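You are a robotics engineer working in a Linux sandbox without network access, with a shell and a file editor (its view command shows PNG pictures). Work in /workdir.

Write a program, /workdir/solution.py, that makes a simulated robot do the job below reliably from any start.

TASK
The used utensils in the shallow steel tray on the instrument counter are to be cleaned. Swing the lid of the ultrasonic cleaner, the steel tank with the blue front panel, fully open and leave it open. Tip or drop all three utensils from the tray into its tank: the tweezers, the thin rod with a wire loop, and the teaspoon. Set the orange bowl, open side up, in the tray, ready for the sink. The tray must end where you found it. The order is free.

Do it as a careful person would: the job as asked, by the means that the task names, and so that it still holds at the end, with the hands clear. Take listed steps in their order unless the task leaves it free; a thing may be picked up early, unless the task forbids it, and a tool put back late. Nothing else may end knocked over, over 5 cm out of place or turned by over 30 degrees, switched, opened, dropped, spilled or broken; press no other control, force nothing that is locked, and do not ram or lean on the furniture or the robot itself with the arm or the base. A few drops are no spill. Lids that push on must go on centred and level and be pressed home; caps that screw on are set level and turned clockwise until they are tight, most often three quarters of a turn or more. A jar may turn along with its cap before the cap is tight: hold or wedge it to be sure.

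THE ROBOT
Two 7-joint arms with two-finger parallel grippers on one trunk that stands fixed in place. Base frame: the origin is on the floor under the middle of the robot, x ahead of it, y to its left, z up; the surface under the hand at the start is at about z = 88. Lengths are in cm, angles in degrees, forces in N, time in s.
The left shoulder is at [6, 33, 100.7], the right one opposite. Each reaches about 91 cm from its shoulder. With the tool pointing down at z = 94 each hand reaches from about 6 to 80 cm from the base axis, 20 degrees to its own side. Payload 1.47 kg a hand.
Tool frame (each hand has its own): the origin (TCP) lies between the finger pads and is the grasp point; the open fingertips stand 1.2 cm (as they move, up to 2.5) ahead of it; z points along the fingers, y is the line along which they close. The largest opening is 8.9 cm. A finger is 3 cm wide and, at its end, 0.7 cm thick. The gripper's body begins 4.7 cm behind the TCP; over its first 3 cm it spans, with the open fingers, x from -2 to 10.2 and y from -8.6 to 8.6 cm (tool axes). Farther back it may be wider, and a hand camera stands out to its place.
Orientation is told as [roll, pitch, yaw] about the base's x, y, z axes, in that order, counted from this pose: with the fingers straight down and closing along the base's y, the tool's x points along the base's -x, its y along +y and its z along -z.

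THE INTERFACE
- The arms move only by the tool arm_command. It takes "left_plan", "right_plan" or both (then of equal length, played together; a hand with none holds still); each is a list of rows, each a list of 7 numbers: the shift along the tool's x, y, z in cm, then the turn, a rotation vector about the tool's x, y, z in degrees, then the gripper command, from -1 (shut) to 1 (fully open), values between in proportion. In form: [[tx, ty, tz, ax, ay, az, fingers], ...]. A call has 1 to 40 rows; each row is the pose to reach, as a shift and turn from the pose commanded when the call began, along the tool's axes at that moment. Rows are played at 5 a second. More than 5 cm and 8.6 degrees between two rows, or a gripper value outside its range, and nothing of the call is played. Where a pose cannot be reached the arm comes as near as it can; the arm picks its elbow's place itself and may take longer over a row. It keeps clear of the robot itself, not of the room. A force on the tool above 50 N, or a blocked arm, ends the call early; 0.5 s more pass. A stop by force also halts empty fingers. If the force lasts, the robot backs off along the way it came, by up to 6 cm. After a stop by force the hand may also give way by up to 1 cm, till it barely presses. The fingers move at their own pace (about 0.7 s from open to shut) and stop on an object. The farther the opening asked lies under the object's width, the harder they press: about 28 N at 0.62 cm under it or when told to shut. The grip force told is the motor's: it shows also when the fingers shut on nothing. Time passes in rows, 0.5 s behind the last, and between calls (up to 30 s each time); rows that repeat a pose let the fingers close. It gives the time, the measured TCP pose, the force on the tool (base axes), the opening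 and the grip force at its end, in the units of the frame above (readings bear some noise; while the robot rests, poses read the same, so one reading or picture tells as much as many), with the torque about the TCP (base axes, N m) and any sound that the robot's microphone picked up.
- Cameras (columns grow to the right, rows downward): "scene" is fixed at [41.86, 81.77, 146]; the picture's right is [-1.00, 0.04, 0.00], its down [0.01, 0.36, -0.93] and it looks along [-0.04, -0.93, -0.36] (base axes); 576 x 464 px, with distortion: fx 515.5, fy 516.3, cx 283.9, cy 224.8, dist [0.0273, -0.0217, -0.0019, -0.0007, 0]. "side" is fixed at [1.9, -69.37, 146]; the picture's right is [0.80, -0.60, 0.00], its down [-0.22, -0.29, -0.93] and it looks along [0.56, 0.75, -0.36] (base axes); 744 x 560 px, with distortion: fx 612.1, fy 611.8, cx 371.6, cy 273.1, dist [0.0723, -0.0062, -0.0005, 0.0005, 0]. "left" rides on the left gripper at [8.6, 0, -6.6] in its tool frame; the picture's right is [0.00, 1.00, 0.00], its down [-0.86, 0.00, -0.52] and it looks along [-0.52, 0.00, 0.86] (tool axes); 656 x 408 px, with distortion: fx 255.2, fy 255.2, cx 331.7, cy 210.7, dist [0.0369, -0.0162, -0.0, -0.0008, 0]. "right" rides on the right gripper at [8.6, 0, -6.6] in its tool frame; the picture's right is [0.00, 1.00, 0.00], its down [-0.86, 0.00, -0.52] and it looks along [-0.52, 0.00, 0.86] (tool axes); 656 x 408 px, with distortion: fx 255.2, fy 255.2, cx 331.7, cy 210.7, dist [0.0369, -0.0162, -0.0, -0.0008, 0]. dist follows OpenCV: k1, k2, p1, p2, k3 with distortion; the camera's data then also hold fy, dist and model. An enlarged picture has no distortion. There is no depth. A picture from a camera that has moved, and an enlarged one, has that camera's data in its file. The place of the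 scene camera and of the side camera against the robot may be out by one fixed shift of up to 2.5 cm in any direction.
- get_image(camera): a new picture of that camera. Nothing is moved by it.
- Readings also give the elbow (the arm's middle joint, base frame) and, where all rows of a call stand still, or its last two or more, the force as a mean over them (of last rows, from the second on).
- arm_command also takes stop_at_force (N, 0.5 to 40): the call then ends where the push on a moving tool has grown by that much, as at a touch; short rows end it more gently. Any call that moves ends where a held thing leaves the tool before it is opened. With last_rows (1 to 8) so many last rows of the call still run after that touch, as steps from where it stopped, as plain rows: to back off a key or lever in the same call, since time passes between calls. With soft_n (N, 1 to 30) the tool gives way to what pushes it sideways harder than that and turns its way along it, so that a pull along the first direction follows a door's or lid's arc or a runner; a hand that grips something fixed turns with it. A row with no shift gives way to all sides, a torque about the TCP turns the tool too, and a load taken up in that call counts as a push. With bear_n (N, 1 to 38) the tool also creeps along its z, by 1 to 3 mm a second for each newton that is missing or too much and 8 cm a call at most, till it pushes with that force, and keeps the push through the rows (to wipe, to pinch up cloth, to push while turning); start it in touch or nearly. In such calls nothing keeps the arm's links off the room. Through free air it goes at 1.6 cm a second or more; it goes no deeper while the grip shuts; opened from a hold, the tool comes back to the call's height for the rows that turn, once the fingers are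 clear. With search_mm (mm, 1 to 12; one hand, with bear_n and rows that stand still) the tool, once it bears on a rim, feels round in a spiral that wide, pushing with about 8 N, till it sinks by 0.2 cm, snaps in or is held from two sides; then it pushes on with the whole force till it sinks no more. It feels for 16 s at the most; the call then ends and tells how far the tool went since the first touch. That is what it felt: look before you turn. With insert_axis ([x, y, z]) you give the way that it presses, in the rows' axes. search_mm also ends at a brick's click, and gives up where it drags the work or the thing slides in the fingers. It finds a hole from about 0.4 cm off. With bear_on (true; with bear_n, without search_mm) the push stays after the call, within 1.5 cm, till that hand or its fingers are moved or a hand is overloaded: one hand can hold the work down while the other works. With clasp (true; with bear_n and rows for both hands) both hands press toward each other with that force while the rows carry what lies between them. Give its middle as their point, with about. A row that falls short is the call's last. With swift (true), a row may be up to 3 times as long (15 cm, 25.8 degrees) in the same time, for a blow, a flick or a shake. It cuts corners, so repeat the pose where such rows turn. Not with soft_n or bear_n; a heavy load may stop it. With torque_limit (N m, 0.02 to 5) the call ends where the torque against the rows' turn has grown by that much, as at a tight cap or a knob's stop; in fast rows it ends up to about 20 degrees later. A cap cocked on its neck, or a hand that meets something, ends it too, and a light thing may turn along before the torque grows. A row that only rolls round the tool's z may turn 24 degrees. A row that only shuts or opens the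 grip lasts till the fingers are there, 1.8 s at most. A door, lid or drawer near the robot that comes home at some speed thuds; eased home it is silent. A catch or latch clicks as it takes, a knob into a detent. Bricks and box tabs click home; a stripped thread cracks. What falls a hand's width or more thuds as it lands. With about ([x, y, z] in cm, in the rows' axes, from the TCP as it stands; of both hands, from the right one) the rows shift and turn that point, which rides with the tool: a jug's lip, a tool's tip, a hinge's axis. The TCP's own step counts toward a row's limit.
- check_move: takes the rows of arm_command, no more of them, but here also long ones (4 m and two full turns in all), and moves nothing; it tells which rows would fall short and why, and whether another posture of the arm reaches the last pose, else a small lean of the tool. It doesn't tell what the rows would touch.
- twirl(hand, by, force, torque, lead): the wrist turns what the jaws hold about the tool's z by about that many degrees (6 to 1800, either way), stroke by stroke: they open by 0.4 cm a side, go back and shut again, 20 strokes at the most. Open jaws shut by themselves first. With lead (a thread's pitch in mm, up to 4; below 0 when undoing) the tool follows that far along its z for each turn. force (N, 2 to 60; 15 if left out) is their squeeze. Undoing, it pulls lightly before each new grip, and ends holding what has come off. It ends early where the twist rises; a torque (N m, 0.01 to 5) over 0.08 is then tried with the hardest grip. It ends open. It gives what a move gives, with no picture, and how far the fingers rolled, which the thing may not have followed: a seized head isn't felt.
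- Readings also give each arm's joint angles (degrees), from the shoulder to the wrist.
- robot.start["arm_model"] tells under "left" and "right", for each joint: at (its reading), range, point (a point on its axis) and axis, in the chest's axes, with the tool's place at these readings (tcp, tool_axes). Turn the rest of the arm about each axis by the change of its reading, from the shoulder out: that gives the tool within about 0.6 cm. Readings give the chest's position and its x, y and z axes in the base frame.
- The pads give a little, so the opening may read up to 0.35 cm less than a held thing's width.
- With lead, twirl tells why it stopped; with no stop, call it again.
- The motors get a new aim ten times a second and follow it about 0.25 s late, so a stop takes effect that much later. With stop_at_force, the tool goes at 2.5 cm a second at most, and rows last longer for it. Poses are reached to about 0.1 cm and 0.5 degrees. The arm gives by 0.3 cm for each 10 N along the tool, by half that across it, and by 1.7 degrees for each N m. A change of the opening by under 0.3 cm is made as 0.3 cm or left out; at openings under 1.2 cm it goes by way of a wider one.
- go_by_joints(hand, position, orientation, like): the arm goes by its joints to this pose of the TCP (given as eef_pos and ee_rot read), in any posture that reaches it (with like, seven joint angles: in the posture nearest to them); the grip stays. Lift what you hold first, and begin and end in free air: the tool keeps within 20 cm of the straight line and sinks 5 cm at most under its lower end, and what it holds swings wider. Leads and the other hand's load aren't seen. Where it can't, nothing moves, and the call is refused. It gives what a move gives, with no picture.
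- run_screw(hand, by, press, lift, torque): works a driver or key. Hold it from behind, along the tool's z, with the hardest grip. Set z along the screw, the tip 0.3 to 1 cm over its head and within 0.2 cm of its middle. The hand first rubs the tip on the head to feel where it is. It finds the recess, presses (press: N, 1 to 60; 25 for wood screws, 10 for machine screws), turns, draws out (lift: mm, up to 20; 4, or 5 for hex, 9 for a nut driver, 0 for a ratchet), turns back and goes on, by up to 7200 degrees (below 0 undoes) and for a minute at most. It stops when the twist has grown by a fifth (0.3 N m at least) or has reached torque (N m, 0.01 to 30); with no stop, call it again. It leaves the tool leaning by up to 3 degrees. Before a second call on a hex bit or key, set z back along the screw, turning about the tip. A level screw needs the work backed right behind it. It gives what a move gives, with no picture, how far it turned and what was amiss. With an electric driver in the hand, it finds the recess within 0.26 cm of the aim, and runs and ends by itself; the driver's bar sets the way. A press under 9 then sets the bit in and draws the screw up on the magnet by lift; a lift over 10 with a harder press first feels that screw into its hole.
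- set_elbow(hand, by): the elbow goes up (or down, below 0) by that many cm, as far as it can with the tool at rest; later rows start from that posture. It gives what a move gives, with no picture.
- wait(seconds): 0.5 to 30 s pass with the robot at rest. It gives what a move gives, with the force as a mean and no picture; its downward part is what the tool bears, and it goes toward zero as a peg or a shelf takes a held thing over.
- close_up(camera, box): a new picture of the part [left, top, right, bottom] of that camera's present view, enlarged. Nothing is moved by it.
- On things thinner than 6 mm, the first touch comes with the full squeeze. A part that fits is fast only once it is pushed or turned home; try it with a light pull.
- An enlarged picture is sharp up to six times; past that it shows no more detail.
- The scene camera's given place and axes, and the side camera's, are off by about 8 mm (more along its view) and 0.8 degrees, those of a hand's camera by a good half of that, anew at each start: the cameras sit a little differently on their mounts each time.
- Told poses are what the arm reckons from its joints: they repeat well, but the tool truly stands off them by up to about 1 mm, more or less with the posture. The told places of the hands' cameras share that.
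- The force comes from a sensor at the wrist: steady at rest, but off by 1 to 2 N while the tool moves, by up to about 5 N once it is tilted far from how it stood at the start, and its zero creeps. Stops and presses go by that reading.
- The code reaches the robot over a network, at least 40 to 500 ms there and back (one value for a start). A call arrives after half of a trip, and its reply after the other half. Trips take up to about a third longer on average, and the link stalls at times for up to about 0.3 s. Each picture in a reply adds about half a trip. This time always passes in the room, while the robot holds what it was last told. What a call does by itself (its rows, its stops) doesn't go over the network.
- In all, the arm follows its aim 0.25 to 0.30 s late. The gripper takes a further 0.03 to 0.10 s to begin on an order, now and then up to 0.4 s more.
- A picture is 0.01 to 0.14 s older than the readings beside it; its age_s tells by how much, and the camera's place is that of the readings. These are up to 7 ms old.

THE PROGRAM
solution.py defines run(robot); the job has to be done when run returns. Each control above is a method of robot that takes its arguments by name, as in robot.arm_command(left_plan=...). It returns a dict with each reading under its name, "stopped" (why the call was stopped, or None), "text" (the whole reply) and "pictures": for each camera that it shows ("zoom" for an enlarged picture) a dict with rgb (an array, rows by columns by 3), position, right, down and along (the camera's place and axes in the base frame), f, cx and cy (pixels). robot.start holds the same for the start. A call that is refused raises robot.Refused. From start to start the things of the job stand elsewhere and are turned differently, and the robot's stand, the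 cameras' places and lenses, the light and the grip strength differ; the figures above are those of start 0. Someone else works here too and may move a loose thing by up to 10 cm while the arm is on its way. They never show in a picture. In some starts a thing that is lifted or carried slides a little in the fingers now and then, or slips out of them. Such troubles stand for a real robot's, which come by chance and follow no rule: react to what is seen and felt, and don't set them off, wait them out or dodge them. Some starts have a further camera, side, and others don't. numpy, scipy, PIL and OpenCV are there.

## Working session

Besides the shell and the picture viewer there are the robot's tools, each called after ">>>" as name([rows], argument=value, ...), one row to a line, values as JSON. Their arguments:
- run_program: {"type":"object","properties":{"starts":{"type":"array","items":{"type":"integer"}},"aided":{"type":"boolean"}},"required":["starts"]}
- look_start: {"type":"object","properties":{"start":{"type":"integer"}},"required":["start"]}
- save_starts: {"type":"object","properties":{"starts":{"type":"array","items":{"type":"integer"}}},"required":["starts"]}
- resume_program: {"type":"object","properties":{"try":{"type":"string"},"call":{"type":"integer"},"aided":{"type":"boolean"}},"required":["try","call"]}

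Start 0 reads:
t: 0.0
left_eef_pos: [29.16, 13.44, 131.11]
left_ee_rot: [-0.1, -0.1, 0.2]
left_ft_force: [0.0, 0.0, 0.0]
left_wrist_torque: [0.0, 0.0, 0.0]
left_finger_gap: 8.88
left_finger_force: 0.1
left_joint angles: [43.5, -13.3, -2.3, 69.9, -0.7, 123.3, -138.9]
left_elbow: [5.01, 34.32, 130.4]
right_eef_pos: [27.36, -16.63, 131.07]
right_ee_rot: [0.0, 0.0, 0.0]
right_ft_force: [0.0, 0.0, 0.0]
right_wrist_torque: [0.0, 0.0, 0.0]
right_finger_gap: 8.88
right_finger_force: 0.1
right_joint angles: [50.8, -19.4, -7.9, 74.9, -3.2, 124.4, -138.5]
right_elbow: [3.5, -37.2, 130.1]
chest position: [0.0, 0.01, 100.7]
chest axes: [[1.0, 0.0, 0.0], [0.0, 1.0, 0.0], [0.0, 0.0, 1.0]]
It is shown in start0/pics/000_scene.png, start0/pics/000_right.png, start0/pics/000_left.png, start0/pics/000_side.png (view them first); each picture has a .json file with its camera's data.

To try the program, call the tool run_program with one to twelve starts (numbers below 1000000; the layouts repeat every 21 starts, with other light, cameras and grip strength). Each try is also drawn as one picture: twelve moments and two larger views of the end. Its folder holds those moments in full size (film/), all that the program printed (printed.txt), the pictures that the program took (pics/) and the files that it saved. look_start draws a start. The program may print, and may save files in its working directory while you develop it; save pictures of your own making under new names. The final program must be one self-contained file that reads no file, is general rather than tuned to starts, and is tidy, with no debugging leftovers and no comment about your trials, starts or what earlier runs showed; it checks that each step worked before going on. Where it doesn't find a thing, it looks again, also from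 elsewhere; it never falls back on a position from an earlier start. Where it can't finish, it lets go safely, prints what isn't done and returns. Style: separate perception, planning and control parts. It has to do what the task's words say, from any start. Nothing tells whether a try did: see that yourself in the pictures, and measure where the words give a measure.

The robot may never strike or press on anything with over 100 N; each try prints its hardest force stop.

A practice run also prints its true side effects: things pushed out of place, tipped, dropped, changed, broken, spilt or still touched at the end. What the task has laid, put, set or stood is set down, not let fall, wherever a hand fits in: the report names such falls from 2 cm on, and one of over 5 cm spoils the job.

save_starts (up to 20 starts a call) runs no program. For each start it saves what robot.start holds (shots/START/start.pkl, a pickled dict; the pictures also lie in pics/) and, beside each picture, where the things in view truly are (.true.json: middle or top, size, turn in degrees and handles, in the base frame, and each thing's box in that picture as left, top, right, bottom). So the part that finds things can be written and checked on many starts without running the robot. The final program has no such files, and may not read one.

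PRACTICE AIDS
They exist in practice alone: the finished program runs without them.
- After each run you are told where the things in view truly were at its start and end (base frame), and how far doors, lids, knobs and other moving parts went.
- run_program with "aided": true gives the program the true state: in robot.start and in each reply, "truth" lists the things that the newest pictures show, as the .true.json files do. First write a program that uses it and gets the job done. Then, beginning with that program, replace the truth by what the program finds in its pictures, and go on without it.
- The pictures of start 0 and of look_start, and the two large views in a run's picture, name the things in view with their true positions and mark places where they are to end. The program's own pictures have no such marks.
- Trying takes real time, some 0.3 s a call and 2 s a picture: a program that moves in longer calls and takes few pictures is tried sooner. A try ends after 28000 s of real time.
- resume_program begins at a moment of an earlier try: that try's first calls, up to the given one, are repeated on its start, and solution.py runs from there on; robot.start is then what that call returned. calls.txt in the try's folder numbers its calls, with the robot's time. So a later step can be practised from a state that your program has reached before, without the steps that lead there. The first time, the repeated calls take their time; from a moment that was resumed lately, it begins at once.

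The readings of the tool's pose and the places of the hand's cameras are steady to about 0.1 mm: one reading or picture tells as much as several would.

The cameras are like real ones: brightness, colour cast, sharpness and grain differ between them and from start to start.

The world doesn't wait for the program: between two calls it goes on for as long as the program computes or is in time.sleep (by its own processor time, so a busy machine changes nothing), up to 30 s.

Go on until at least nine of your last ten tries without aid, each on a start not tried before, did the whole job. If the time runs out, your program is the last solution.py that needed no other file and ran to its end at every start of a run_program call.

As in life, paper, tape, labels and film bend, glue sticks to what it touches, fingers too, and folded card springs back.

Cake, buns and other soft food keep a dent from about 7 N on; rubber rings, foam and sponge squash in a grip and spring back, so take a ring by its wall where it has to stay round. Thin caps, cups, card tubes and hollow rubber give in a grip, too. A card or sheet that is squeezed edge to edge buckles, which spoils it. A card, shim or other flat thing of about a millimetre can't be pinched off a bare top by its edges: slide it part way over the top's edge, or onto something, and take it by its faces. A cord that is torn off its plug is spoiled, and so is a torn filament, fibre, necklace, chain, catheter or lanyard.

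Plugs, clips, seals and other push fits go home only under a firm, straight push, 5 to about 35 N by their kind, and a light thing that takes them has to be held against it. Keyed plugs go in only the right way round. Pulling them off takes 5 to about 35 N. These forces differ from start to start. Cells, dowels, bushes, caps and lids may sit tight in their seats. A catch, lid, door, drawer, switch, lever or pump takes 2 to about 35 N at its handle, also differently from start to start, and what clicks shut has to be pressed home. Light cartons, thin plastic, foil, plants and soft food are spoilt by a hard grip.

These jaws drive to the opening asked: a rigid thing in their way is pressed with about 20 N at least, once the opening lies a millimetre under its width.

```bash
cd /workdir; ls -laR . | head -60; cat start0/pics/000_scene.json; nproc; free -g; python3 -V
```

```text
.:
total 16
drwxr-xr-x  4 agent agent 4096 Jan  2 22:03 .
drwxr-xr-x 22 root  root  4096 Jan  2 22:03 ..
drwxr-xr-x  2 agent agent 4096 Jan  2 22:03 pics
drwxr-xr-x  3 agent agent 4096 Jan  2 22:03 start0

./pics:
total 8
drwxr-xr-x 2 agent agent 4096 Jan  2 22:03 .
drwxr-xr-x 4 agent agent 4096 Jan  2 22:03 ..

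./start0:
total 12
drwxr-xr-x 3 agent agent 4096 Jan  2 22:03 .
drwxr-xr-x 4 agent agent 4096 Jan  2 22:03 ..
drwxr-xr-x 2 agent agent 4096 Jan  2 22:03 pics

./start0/pics:
total 1732
drwxr-xr-x 2 agent agent   4096 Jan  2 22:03 .
drwxr-xr-x 3 agent agent   4096 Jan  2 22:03 ..
-rw-r--r-- 1 agent agent    271 Jan  1  1970 000_left.json
-rw-r--r-- 1 agent agent 413320 Jan  1  1970 000_left.png
-rw-r--r-- 1 agent agent    270 Jan  1  1970 000_right.json
-rw-r--r-- 1 agent agent 342453 Jan  1  1970 000_right.png
-rw-r--r-- 1 agent agent    272 Jan  1  1970 000_scene.json
-rw-r--r-- 1 agent agent 368214 Jan  1  1970 000_scene.png
-rw-r--r-- 1 agent agent    272 Jan  1  1970 000_side.json
-rw-r--r-- 1 agent agent 622227 Jan  1  1970 000_side.png
{"position": [41.86, 81.77, 146.0], "right": [-0.9992, 0.0407, 0.0], "down": [0.0147, 0.36, -0.9328], "along": [-0.038, -0.9321, -0.3603], "f": 515.5, "cx": 283.9, "cy": 224.8, "fy": 516.3, "dist": [0.0273, -0.0217, -0.0019, -0.0007, 0], "model": "radial", "age_s": 0.022}2
               total        used        free      shared  buff/cache   available
Mem:               3           0           3           0           0           3
Swap:              0           0           0
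Python 3.13.15
```

View /workdir/start0/pics/000_scene.png

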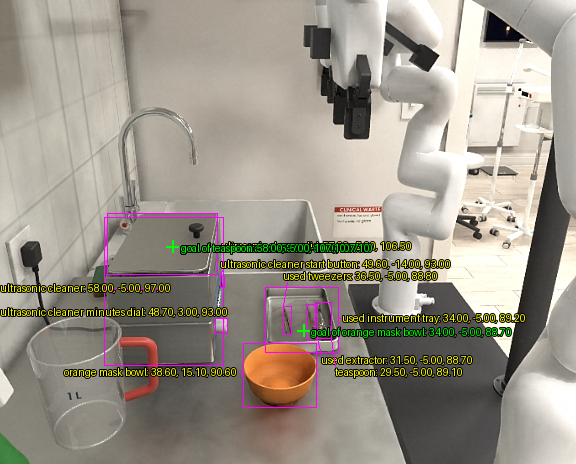

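View /workdir/start0/pics/000_right.png

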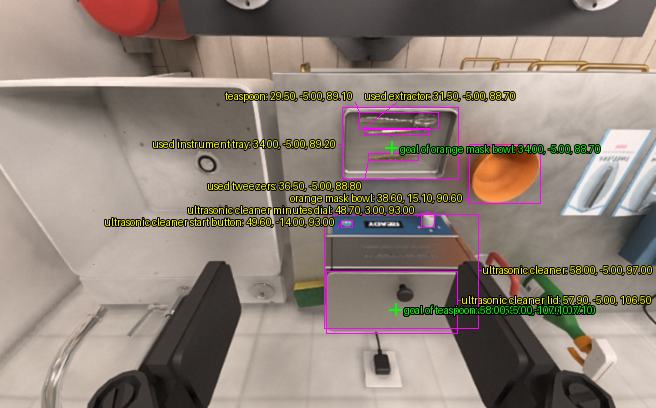

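View /workdir/start0/pics/000_left.png

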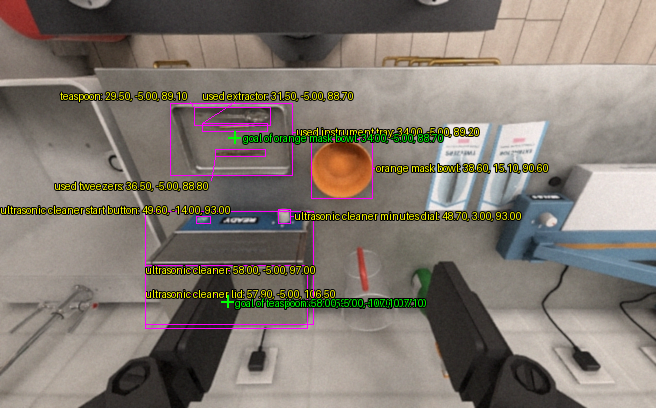

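View /workdir/start0/pics/000_side.png

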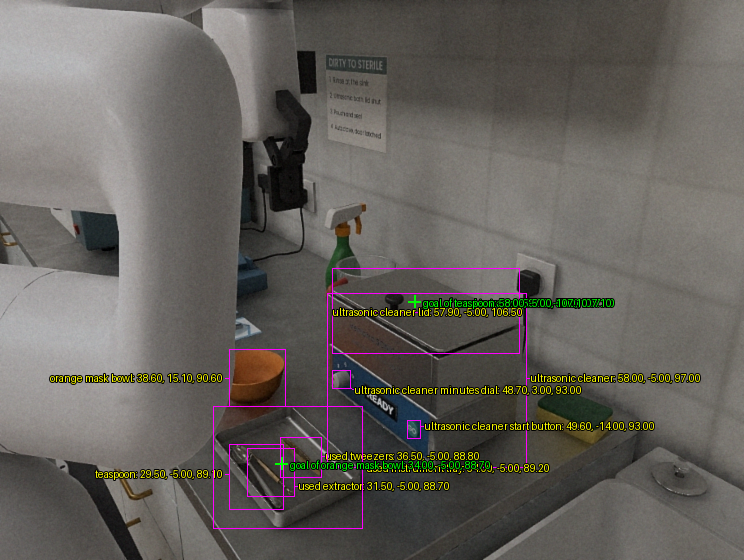

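>>> save_starts(starts=[0,1,2,3,4,5,6,7,8,9,10,11,12,13,14,15,16,17,18,19])

```text
shots/0: start.pkl, pics/000_scene.true.json, pics/000_right.true.json, pics/000_left.true.json, pics/000_side.true.json
shots/1: start.pkl, pics/000_scene.true.json, pics/000_right.true.json, pics/000_left.true.json, pics/000_side.true.json
shots/2: start.pkl, pics/000_scene.true.json, pics/000_right.true.json, pics/000_left.true.json, pics/000_side.true.json
shots/3: start.pkl, pics/000_scene.true.json, pics/000_right.true.json, pics/000_left.true.json, pics/000_side.true.json
shots/4: start.pkl, pics/000_scene.true.json, pics/000_right.true.json, pics/000_left.true.json, pics/000_side.true.json
shots/5: start.pkl, pics/000_scene.true.json, pics/000_right.true.json, pics/000_left.true.json, pics/000_side.true.json
shots/6: start.pkl, pics/000_scene.true.json, pics/000_right.true.json, pics/000_left.true.json, pics/000_side.true.json
shots/7: start.pkl, pics/000_scene.true.json, pics/000_right.true.json, pics/000_left.true.json, pics/000_side.true.json
shots/8: start.pkl, pics/000_scene.true.json, pics/000_right.true.json, pics/000_left.true.json, pics/000_side.true.json
shots/9: start.pkl, pics/000_scene.true.json, pics/000_right.true.json, pics/000_left.true.json, pics/000_side.true.json
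shots/10: start.pkl, pics/000_scene.true.json, pics/000_right.true.json, pics/000_left.true.json, pics/000_side.true.json
shots/11: start.pkl, pics/000_scene.true.json, pics/000_right.true.json, pics/000_left.true.json, pics/000_side.true.json
shots/12: start.pkl, pics/000_scene.true.json, pics/000_right.true.json, pics/000_left.true.json, pics/000_side.true.json
shots/13: start.pkl, pics/000_scene.true.json, pics/000_right.true.json, pics/000_left.true.json, pics/000_side.true.json
shots/14: start.pkl, pics/000_scene.true.json, pics/000_right.true.json, pics/000_left.true.json, pics/000_side.true.json
shots/15: start.pkl, pics/000_scene.true.json, pics/000_right.true.json, pics/000_left.true.json, pics/000_side.true.json
shots/16: start.pkl, pics/000_scene.true.json, pics/000_right.true.json, pics/000_left.true.json, pics/000_side.true.json
shots/17: start.pkl, pics/000_scene.true.json, pics/000_right.true.json, pics/000_left.true.json, pics/000_side.true.json
shots/18: start.pkl, pics/000_scene.true.json, pics/000_right.true.json, pics/000_left.true.json, pics/000_side.true.json
shots/19: start.pkl, pics/000_scene.true.json, pics/000_right.true.json, pics/000_left.true.json, pics/000_side.true.json
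```

```bash
cd /workdir; ls shots/0 shots/0/pics; cat shots/0/pics/000_right.true.json; echo; python3 -c "
import pickle
d=pickle.load(open('shots/0/start.pkl','rb'))
for k,v in d.items():
    if k=='pictures':
        for c,p in v.items(): print(c,{a:(b if a!='rgb' else b.shape) for a,b in p.items()})
    else: print(k,repr(v))
"; pip list 2>/dev/null
```

```text
shots/0:
pics
start.pkl

shots/0/pics:
000_left.json
000_left.png
000_left.true.json
000_right.json
000_right.png
000_right.true.json
000_scene.json
000_scene.png
000_scene.true.json
000_side.json
000_side.png
000_side.true.json
{"time_s": 0.0, "things": [{"name": "ultrasonic cleaner lid", "centre": [57.9, -5.0, 106.5], "handles": [[53.0, -5.0, 108.7]], "moves": "turns", "axis": [0.0, 1.0, 0.0], "pivot": [66.5, -5.0, 106.6], "now": -0.0, "shut_open": [0.0, 100.0], "box": [326, 271, 457, 333]}, {"name": "used tweezers", "centre": [36.5, -5.0, 88.8], "size": [9.6, 1.0, 0.8], "yaw": 93.0, "tilt": 0, "foot_top_z": [88.4, 89.2], "box": [368, 153, 418, 160]}, {"name": "ultrasonic cleaner", "centre": [58.0, -5.0, 97.0], "size": [26.6, 16.6, 18.0], "yaw": -90.0, "tilt": 0, "foot_top_z": [88.0, 106.0], "box": [324, 214, 478, 328]}, {"name": "used extractor", "centre": [31.5, -5.0, 88.7], "size": [12.0, 0.6, 0.6], "yaw": 93.0, "tilt": 0, "foot_top_z": [88.4, 89.0], "box": [364, 128, 429, 135]}, {"name": "teaspoon", "centre": [29.5, -5.0, 89.1], "size": [14.0, 2.9, 1.4], "yaw": 90.0, "tilt": 0, "foot_top_z": [88.4, 89.8], "handles": [[29.5, -6.9, 89.1]], "box": [359, 112, 438, 129]}, {"name": "orange mask bowl", "centre": [38.6, 15.1, 90.6], "size": [11.6, 11.3, 5.3], "yaw": -147.0, "tilt": 0, "foot_top_z": [88.0, 93.3], "box": [469, 144, 540, 203]}, {"name": "used instrument tray", "centre": [34.0, -5.0, 89.2], "size":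 [20.0, 13.0, 2.5], "yaw": 90.0, "tilt": 0, "foot_top_z": [88.0, 90.5], "box": [342, 107, 458, 179]}, {"name": "ultrasonic cleaner minutes dial", "centre": [48.7, 3.0, 93.0], "handles": [[48.5, 3.0, 93.0]], "moves": "turns", "axis": [1.0, 0.0, 0.0], "pivot": [49.7, 3.0, 93.0], "now": 0.0, "shut_open": [0.0, 120.0], "box": [421, 213, 434, 227]}, {"name": "ultrasonic cleaner start button", "centre": [49.6, -14.0, 93.0], "handles": [[49.2, -14.0, 93.0]], "moves": "slides", "axis": [1.0, 0.0, 0.0], "now": -0.0, "shut_open": [0.0, 0.2], "box": [341, 220, 352, 227]}]}
stopped None
text 't: 0.0\nleft_eef_pos: [29.16, 13.44, 131.11]\nleft_ee_rot: [-0.1, -0.1, 0.2]\nleft_ft_force: [0.0, 0.0, 0.0]\nleft_wrist_torque: [0.0, 0.0, 0.0]\nleft_finger_gap: 8.88\nleft_finger_force: 0.1\nleft_joint angles: [43.5, -13.3, -2.3, 69.9, -0.7, 123.3, -138.9]\nleft_elbow: [5.01, 34.32, 130.4]\nright_eef_pos: [27.36, -16.63, 131.07]\nright_ee_rot: [0.0, 0.0, 0.0]\nright_ft_force: [0.0, 0.0, 0.0]\nright_wrist_torque: [0.0, 0.0, 0.0]\nright_finger_gap: 8.88\nright_finger_force: 0.1\nright_joint angles: [50.8, -19.4, -7.9, 74.9, -3.2, 124.4, -138.5]\nright_elbow: [3.5, -37.2, 130.1]\nchest position: [0.0, 0.01, 100.7]\nchest axes: [[1.0, 0.0, 0.0], [0.0, 1.0, 0.0], [0.0, 0.0, 1.0]]'
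t 0.0
left_eef_pos [29.16, 13.44, 131.11]
left_ee_rot [-0.1, -0.1, 0.2]
left_ft_force [0.0, 0.0, 0.0]
left_wrist_torque [0.0, 0.0, 0.0]
left_finger_gap 8.88
left_finger_force 0.1
left_joint angles [43.5, -13.3, -2.3, 69.9, -0.7, 123.3, -138.9]
left_elbow [5.01, 34.32, 130.4]
right_eef_pos [27.36, -16.63, 131.07]
right_ee_rot [0.0, 0.0, 0.0]
right_ft_force [0.0, 0.0, 0.0]
right_wrist_torque [0.0, 0.0, 0.0]
right_finger_gap 8.88
right_finger_force 0.1
right_joint angles [50.8, -19.4, -7.9, 74.9, -3.2, 124.4, -138.5]
right_elbow [3.5, -37.2, 130.1]
chest position [0.0, 0.01, 100.7]
chest axes [[1.0, 0.0, 0.0], [0.0, 1.0, 0.0], [0.0, 0.0, 1.0]]
scene {'position': array([ 41.86,  81.77, 146.  ]), 'right': array([-0.9992,  0.0407,  0.    ]), 'down': array([ 0.0147,  0.36  , -0.9328]), 'along': array([-0.038 , -0.9321, -0.3603]), 'f': 515.5, 'cx': 283.9, 'cy': 224.8, 'fy': 516.3, 'dist': array([ 0.0273, -0.0217, -0.0019, -0.0007,  0.    ]), 'model': 'radial', 'age_s': 0.022, 'rgb': (464, 576, 3)}
right {'position': array([ 18.71, -16.66, 137.68]), 'right': array([-8.e-04,  1.e+00,  1.e-04]), 'down': array([8.561e-01, 6.000e-04, 5.168e-01]), 'along': array([ 5.168e-01,  5.000e-04, -8.561e-01]), 'f': 255.2, 'cx': 331.7, 'cy': 210.7, 'fy': 255.2, 'dist': array([ 0.0369, -0.0162, -0.    , -0.0008,  0.    ]), 'model': 'radial', 'age_s': 0.02, 'rgb': (408, 656, 3)}
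left {'position': array([ 20.56,  13.38, 137.79]), 'right': array([-2.6e-03,  1.0e+00, -1.0e-04]), 'down': array([0.8551, 0.0023, 0.5185]), 'along': array([ 0.5185,  0.0013, -0.8551]), 'f': 255.2, 'cx': 331.7, 'cy': 210.7, 'fy': 255.2, 'dist': array([ 0.0369, -0.0162, -0.    , -0.0008,  0.    ]), 'model': 'radial', 'age_s': 0.038, 'rgb': (408, 656, 3)}
side {'position': array([  1.9 , -69.37, 146.  ]), 'right': array([ 0.7987, -0.6017,  0.    ]), 'down': array([-0.216 , -0.2868, -0.9333]), 'along': array([ 0.5616,  0.7455, -0.3591]), 'f': 612.1, 'cx': 371.6, 'cy': 273.1, 'fy': 611.8, 'dist': array([ 0.0723, -0.0062, -0.0005,  0.0005,  0.    ]), 'model': 'radial', 'age_s': 0.043, 'rgb': (560, 744, 3)}
arm_model {'left': {'at': [43.54, -13.31, -2.34, 69.85, -0.65, 123.34, -138.94], 'range': [[-175.0, 175.0], [-116.0, 118.0], [-175.0, 175.0], [-3.0, 181.0], [-175.0, 175.0], [-95.0, 178.0], [-175.0, 175.0]], 'point': [[6.0, 33.0, 0.0], [6.0, 33.0, 0.0], [1.11, 37.65, 28.51], [4.96, 34.28, 29.72], [23.39, 18.43, 55.06], [23.39, 18.43, 55.06], [29.15, 13.45, 45.38]], 'axis': [[0.0, 0.0, -1.0], [0.6888, 0.7249, 0.0], [0.1669, -0.1586, -0.9732], [0.6595, 0.7517, -0.0094], [-0.6306, 0.5464, -0.5511], [0.6548, 0.7558, 0.0001], [-0.0014, 0.0011, 1.0]], 'slides': [False, False, False, False, False, False, False], 'tcp': [29.17, 13.43, 30.4], 'tool_axes': [[-1.0, -0.0028, -0.0014], [-0.0028, 1.0, -0.0011], [0.0014, -0.0011, -1.0]]}, 'right': {'at': [50.77, -19.44, -7.88, 74.92, -3.17, 124.36, -138.5], 'range': [[-175.0, 175.0], [-116.0, 118.0], [-175.0, 175.0], [-3.0, 181.0], [-175.0, 175.0], [-95.0, 178.0], [-175.0, 175.0]], 'point': [[6.0, -33.0, 0.0], [6.0, -33.0, 0.0], [-0.17, -40.55, 27.63], [3.49, -37.21, 29.36], [21.69, -21.66, 55.06], [21.69, -21.66, 55.06], [27.37, -16.63, 45.35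]], 'axis': [[0.0, 0.0, 1.0], [-0.7746, 0.6325, 0.0], [-0.2105, -0.2578, 0.943], [-0.6855, 0.7267, 0.0456], [0.6182, 0.5478, 0.5637], [-0.6631, 0.7485, -0.0001], [-0.0006, -0.0007, -1.0]], 'slides': [False, False, False, False, False, False, False], 'tcp': [27.36, -16.64, 30.37], 'tool_axes': [[-1.0, -0.0008, 0.0006], [-0.0008, 1.0, -0.0007], [-0.0006, -0.0007, -1.0]]}}
```

>>> save_starts(starts=[20,21,22,23,24,25,26,27,28,29,30,31,32,33,34,35,36,37,38,39])

```text
shots/20: start.pkl, pics/000_scene.true.json, pics/000_right.true.json, pics/000_left.true.json, pics/000_side.true.json
shots/21: start.pkl, pics/000_scene.true.json, pics/000_right.true.json, pics/000_left.true.json, pics/000_side.true.json
shots/22: start.pkl, pics/000_scene.true.json, pics/000_right.true.json, pics/000_left.true.json, pics/000_side.true.json
shots/23: start.pkl, pics/000_scene.true.json, pics/000_right.true.json, pics/000_left.true.json, pics/000_side.true.json
shots/24: start.pkl, pics/000_scene.true.json, pics/000_right.true.json, pics/000_left.true.json, pics/000_side.true.json
shots/25: start.pkl, pics/000_scene.true.json, pics/000_right.true.json, pics/000_left.true.json, pics/000_side.true.json
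shots/26: start.pkl, pics/000_scene.true.json, pics/000_right.true.json, pics/000_left.true.json, pics/000_side.true.json
shots/27: start.pkl, pics/000_scene.true.json, pics/000_right.true.json, pics/000_left.true.json, pics/000_side.true.json
shots/28: start.pkl, pics/000_scene.true.json, pics/000_right.true.json, pics/000_left.true.json, pics/000_side.true.json
shots/29: start.pkl, pics/000_scene.true.json, pics/000_right.true.json, pics/000_left.true.json, pics/000_side.true.json
shots/30: start.pkl, pics/000_scene.true.json, pics/000_right.true.json, pics/000_left.true.json, pics/000_side.true.json
shots/31: start.pkl, pics/000_scene.true.json, pics/000_right.true.json, pics/000_left.true.json, pics/000_side.true.json
shots/32: start.pkl, pics/000_scene.true.json, pics/000_right.true.json, pics/000_left.true.json, pics/000_side.true.json
shots/33: start.pkl, pics/000_scene.true.json, pics/000_right.true.json, pics/000_left.true.json, pics/000_side.true.json
shots/34: start.pkl, pics/000_scene.true.json, pics/000_right.true.json, pics/000_left.true.json, pics/000_side.true.json
shots/35: start.pkl, pics/000_scene.true.json, pics/000_right.true.json, pics/000_left.true.json, pics/000_side.true.json
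shots/36: start.pkl, pics/000_scene.true.json, pics/000_right.true.json, pics/000_left.true.json, pics/000_side.true.json
shots/37: start.pkl, pics/000_scene.true.json, pics/000_right.true.json, pics/000_left.true.json, pics/000_side.true.json
shots/38: start.pkl, pics/000_scene.true.json, pics/000_right.true.json, pics/000_left.true.json, pics/000_side.true.json
shots/39: start.pkl, pics/000_scene.true.json, pics/000_right.true.json, pics/000_left.true.json, pics/000_side.true.json
```

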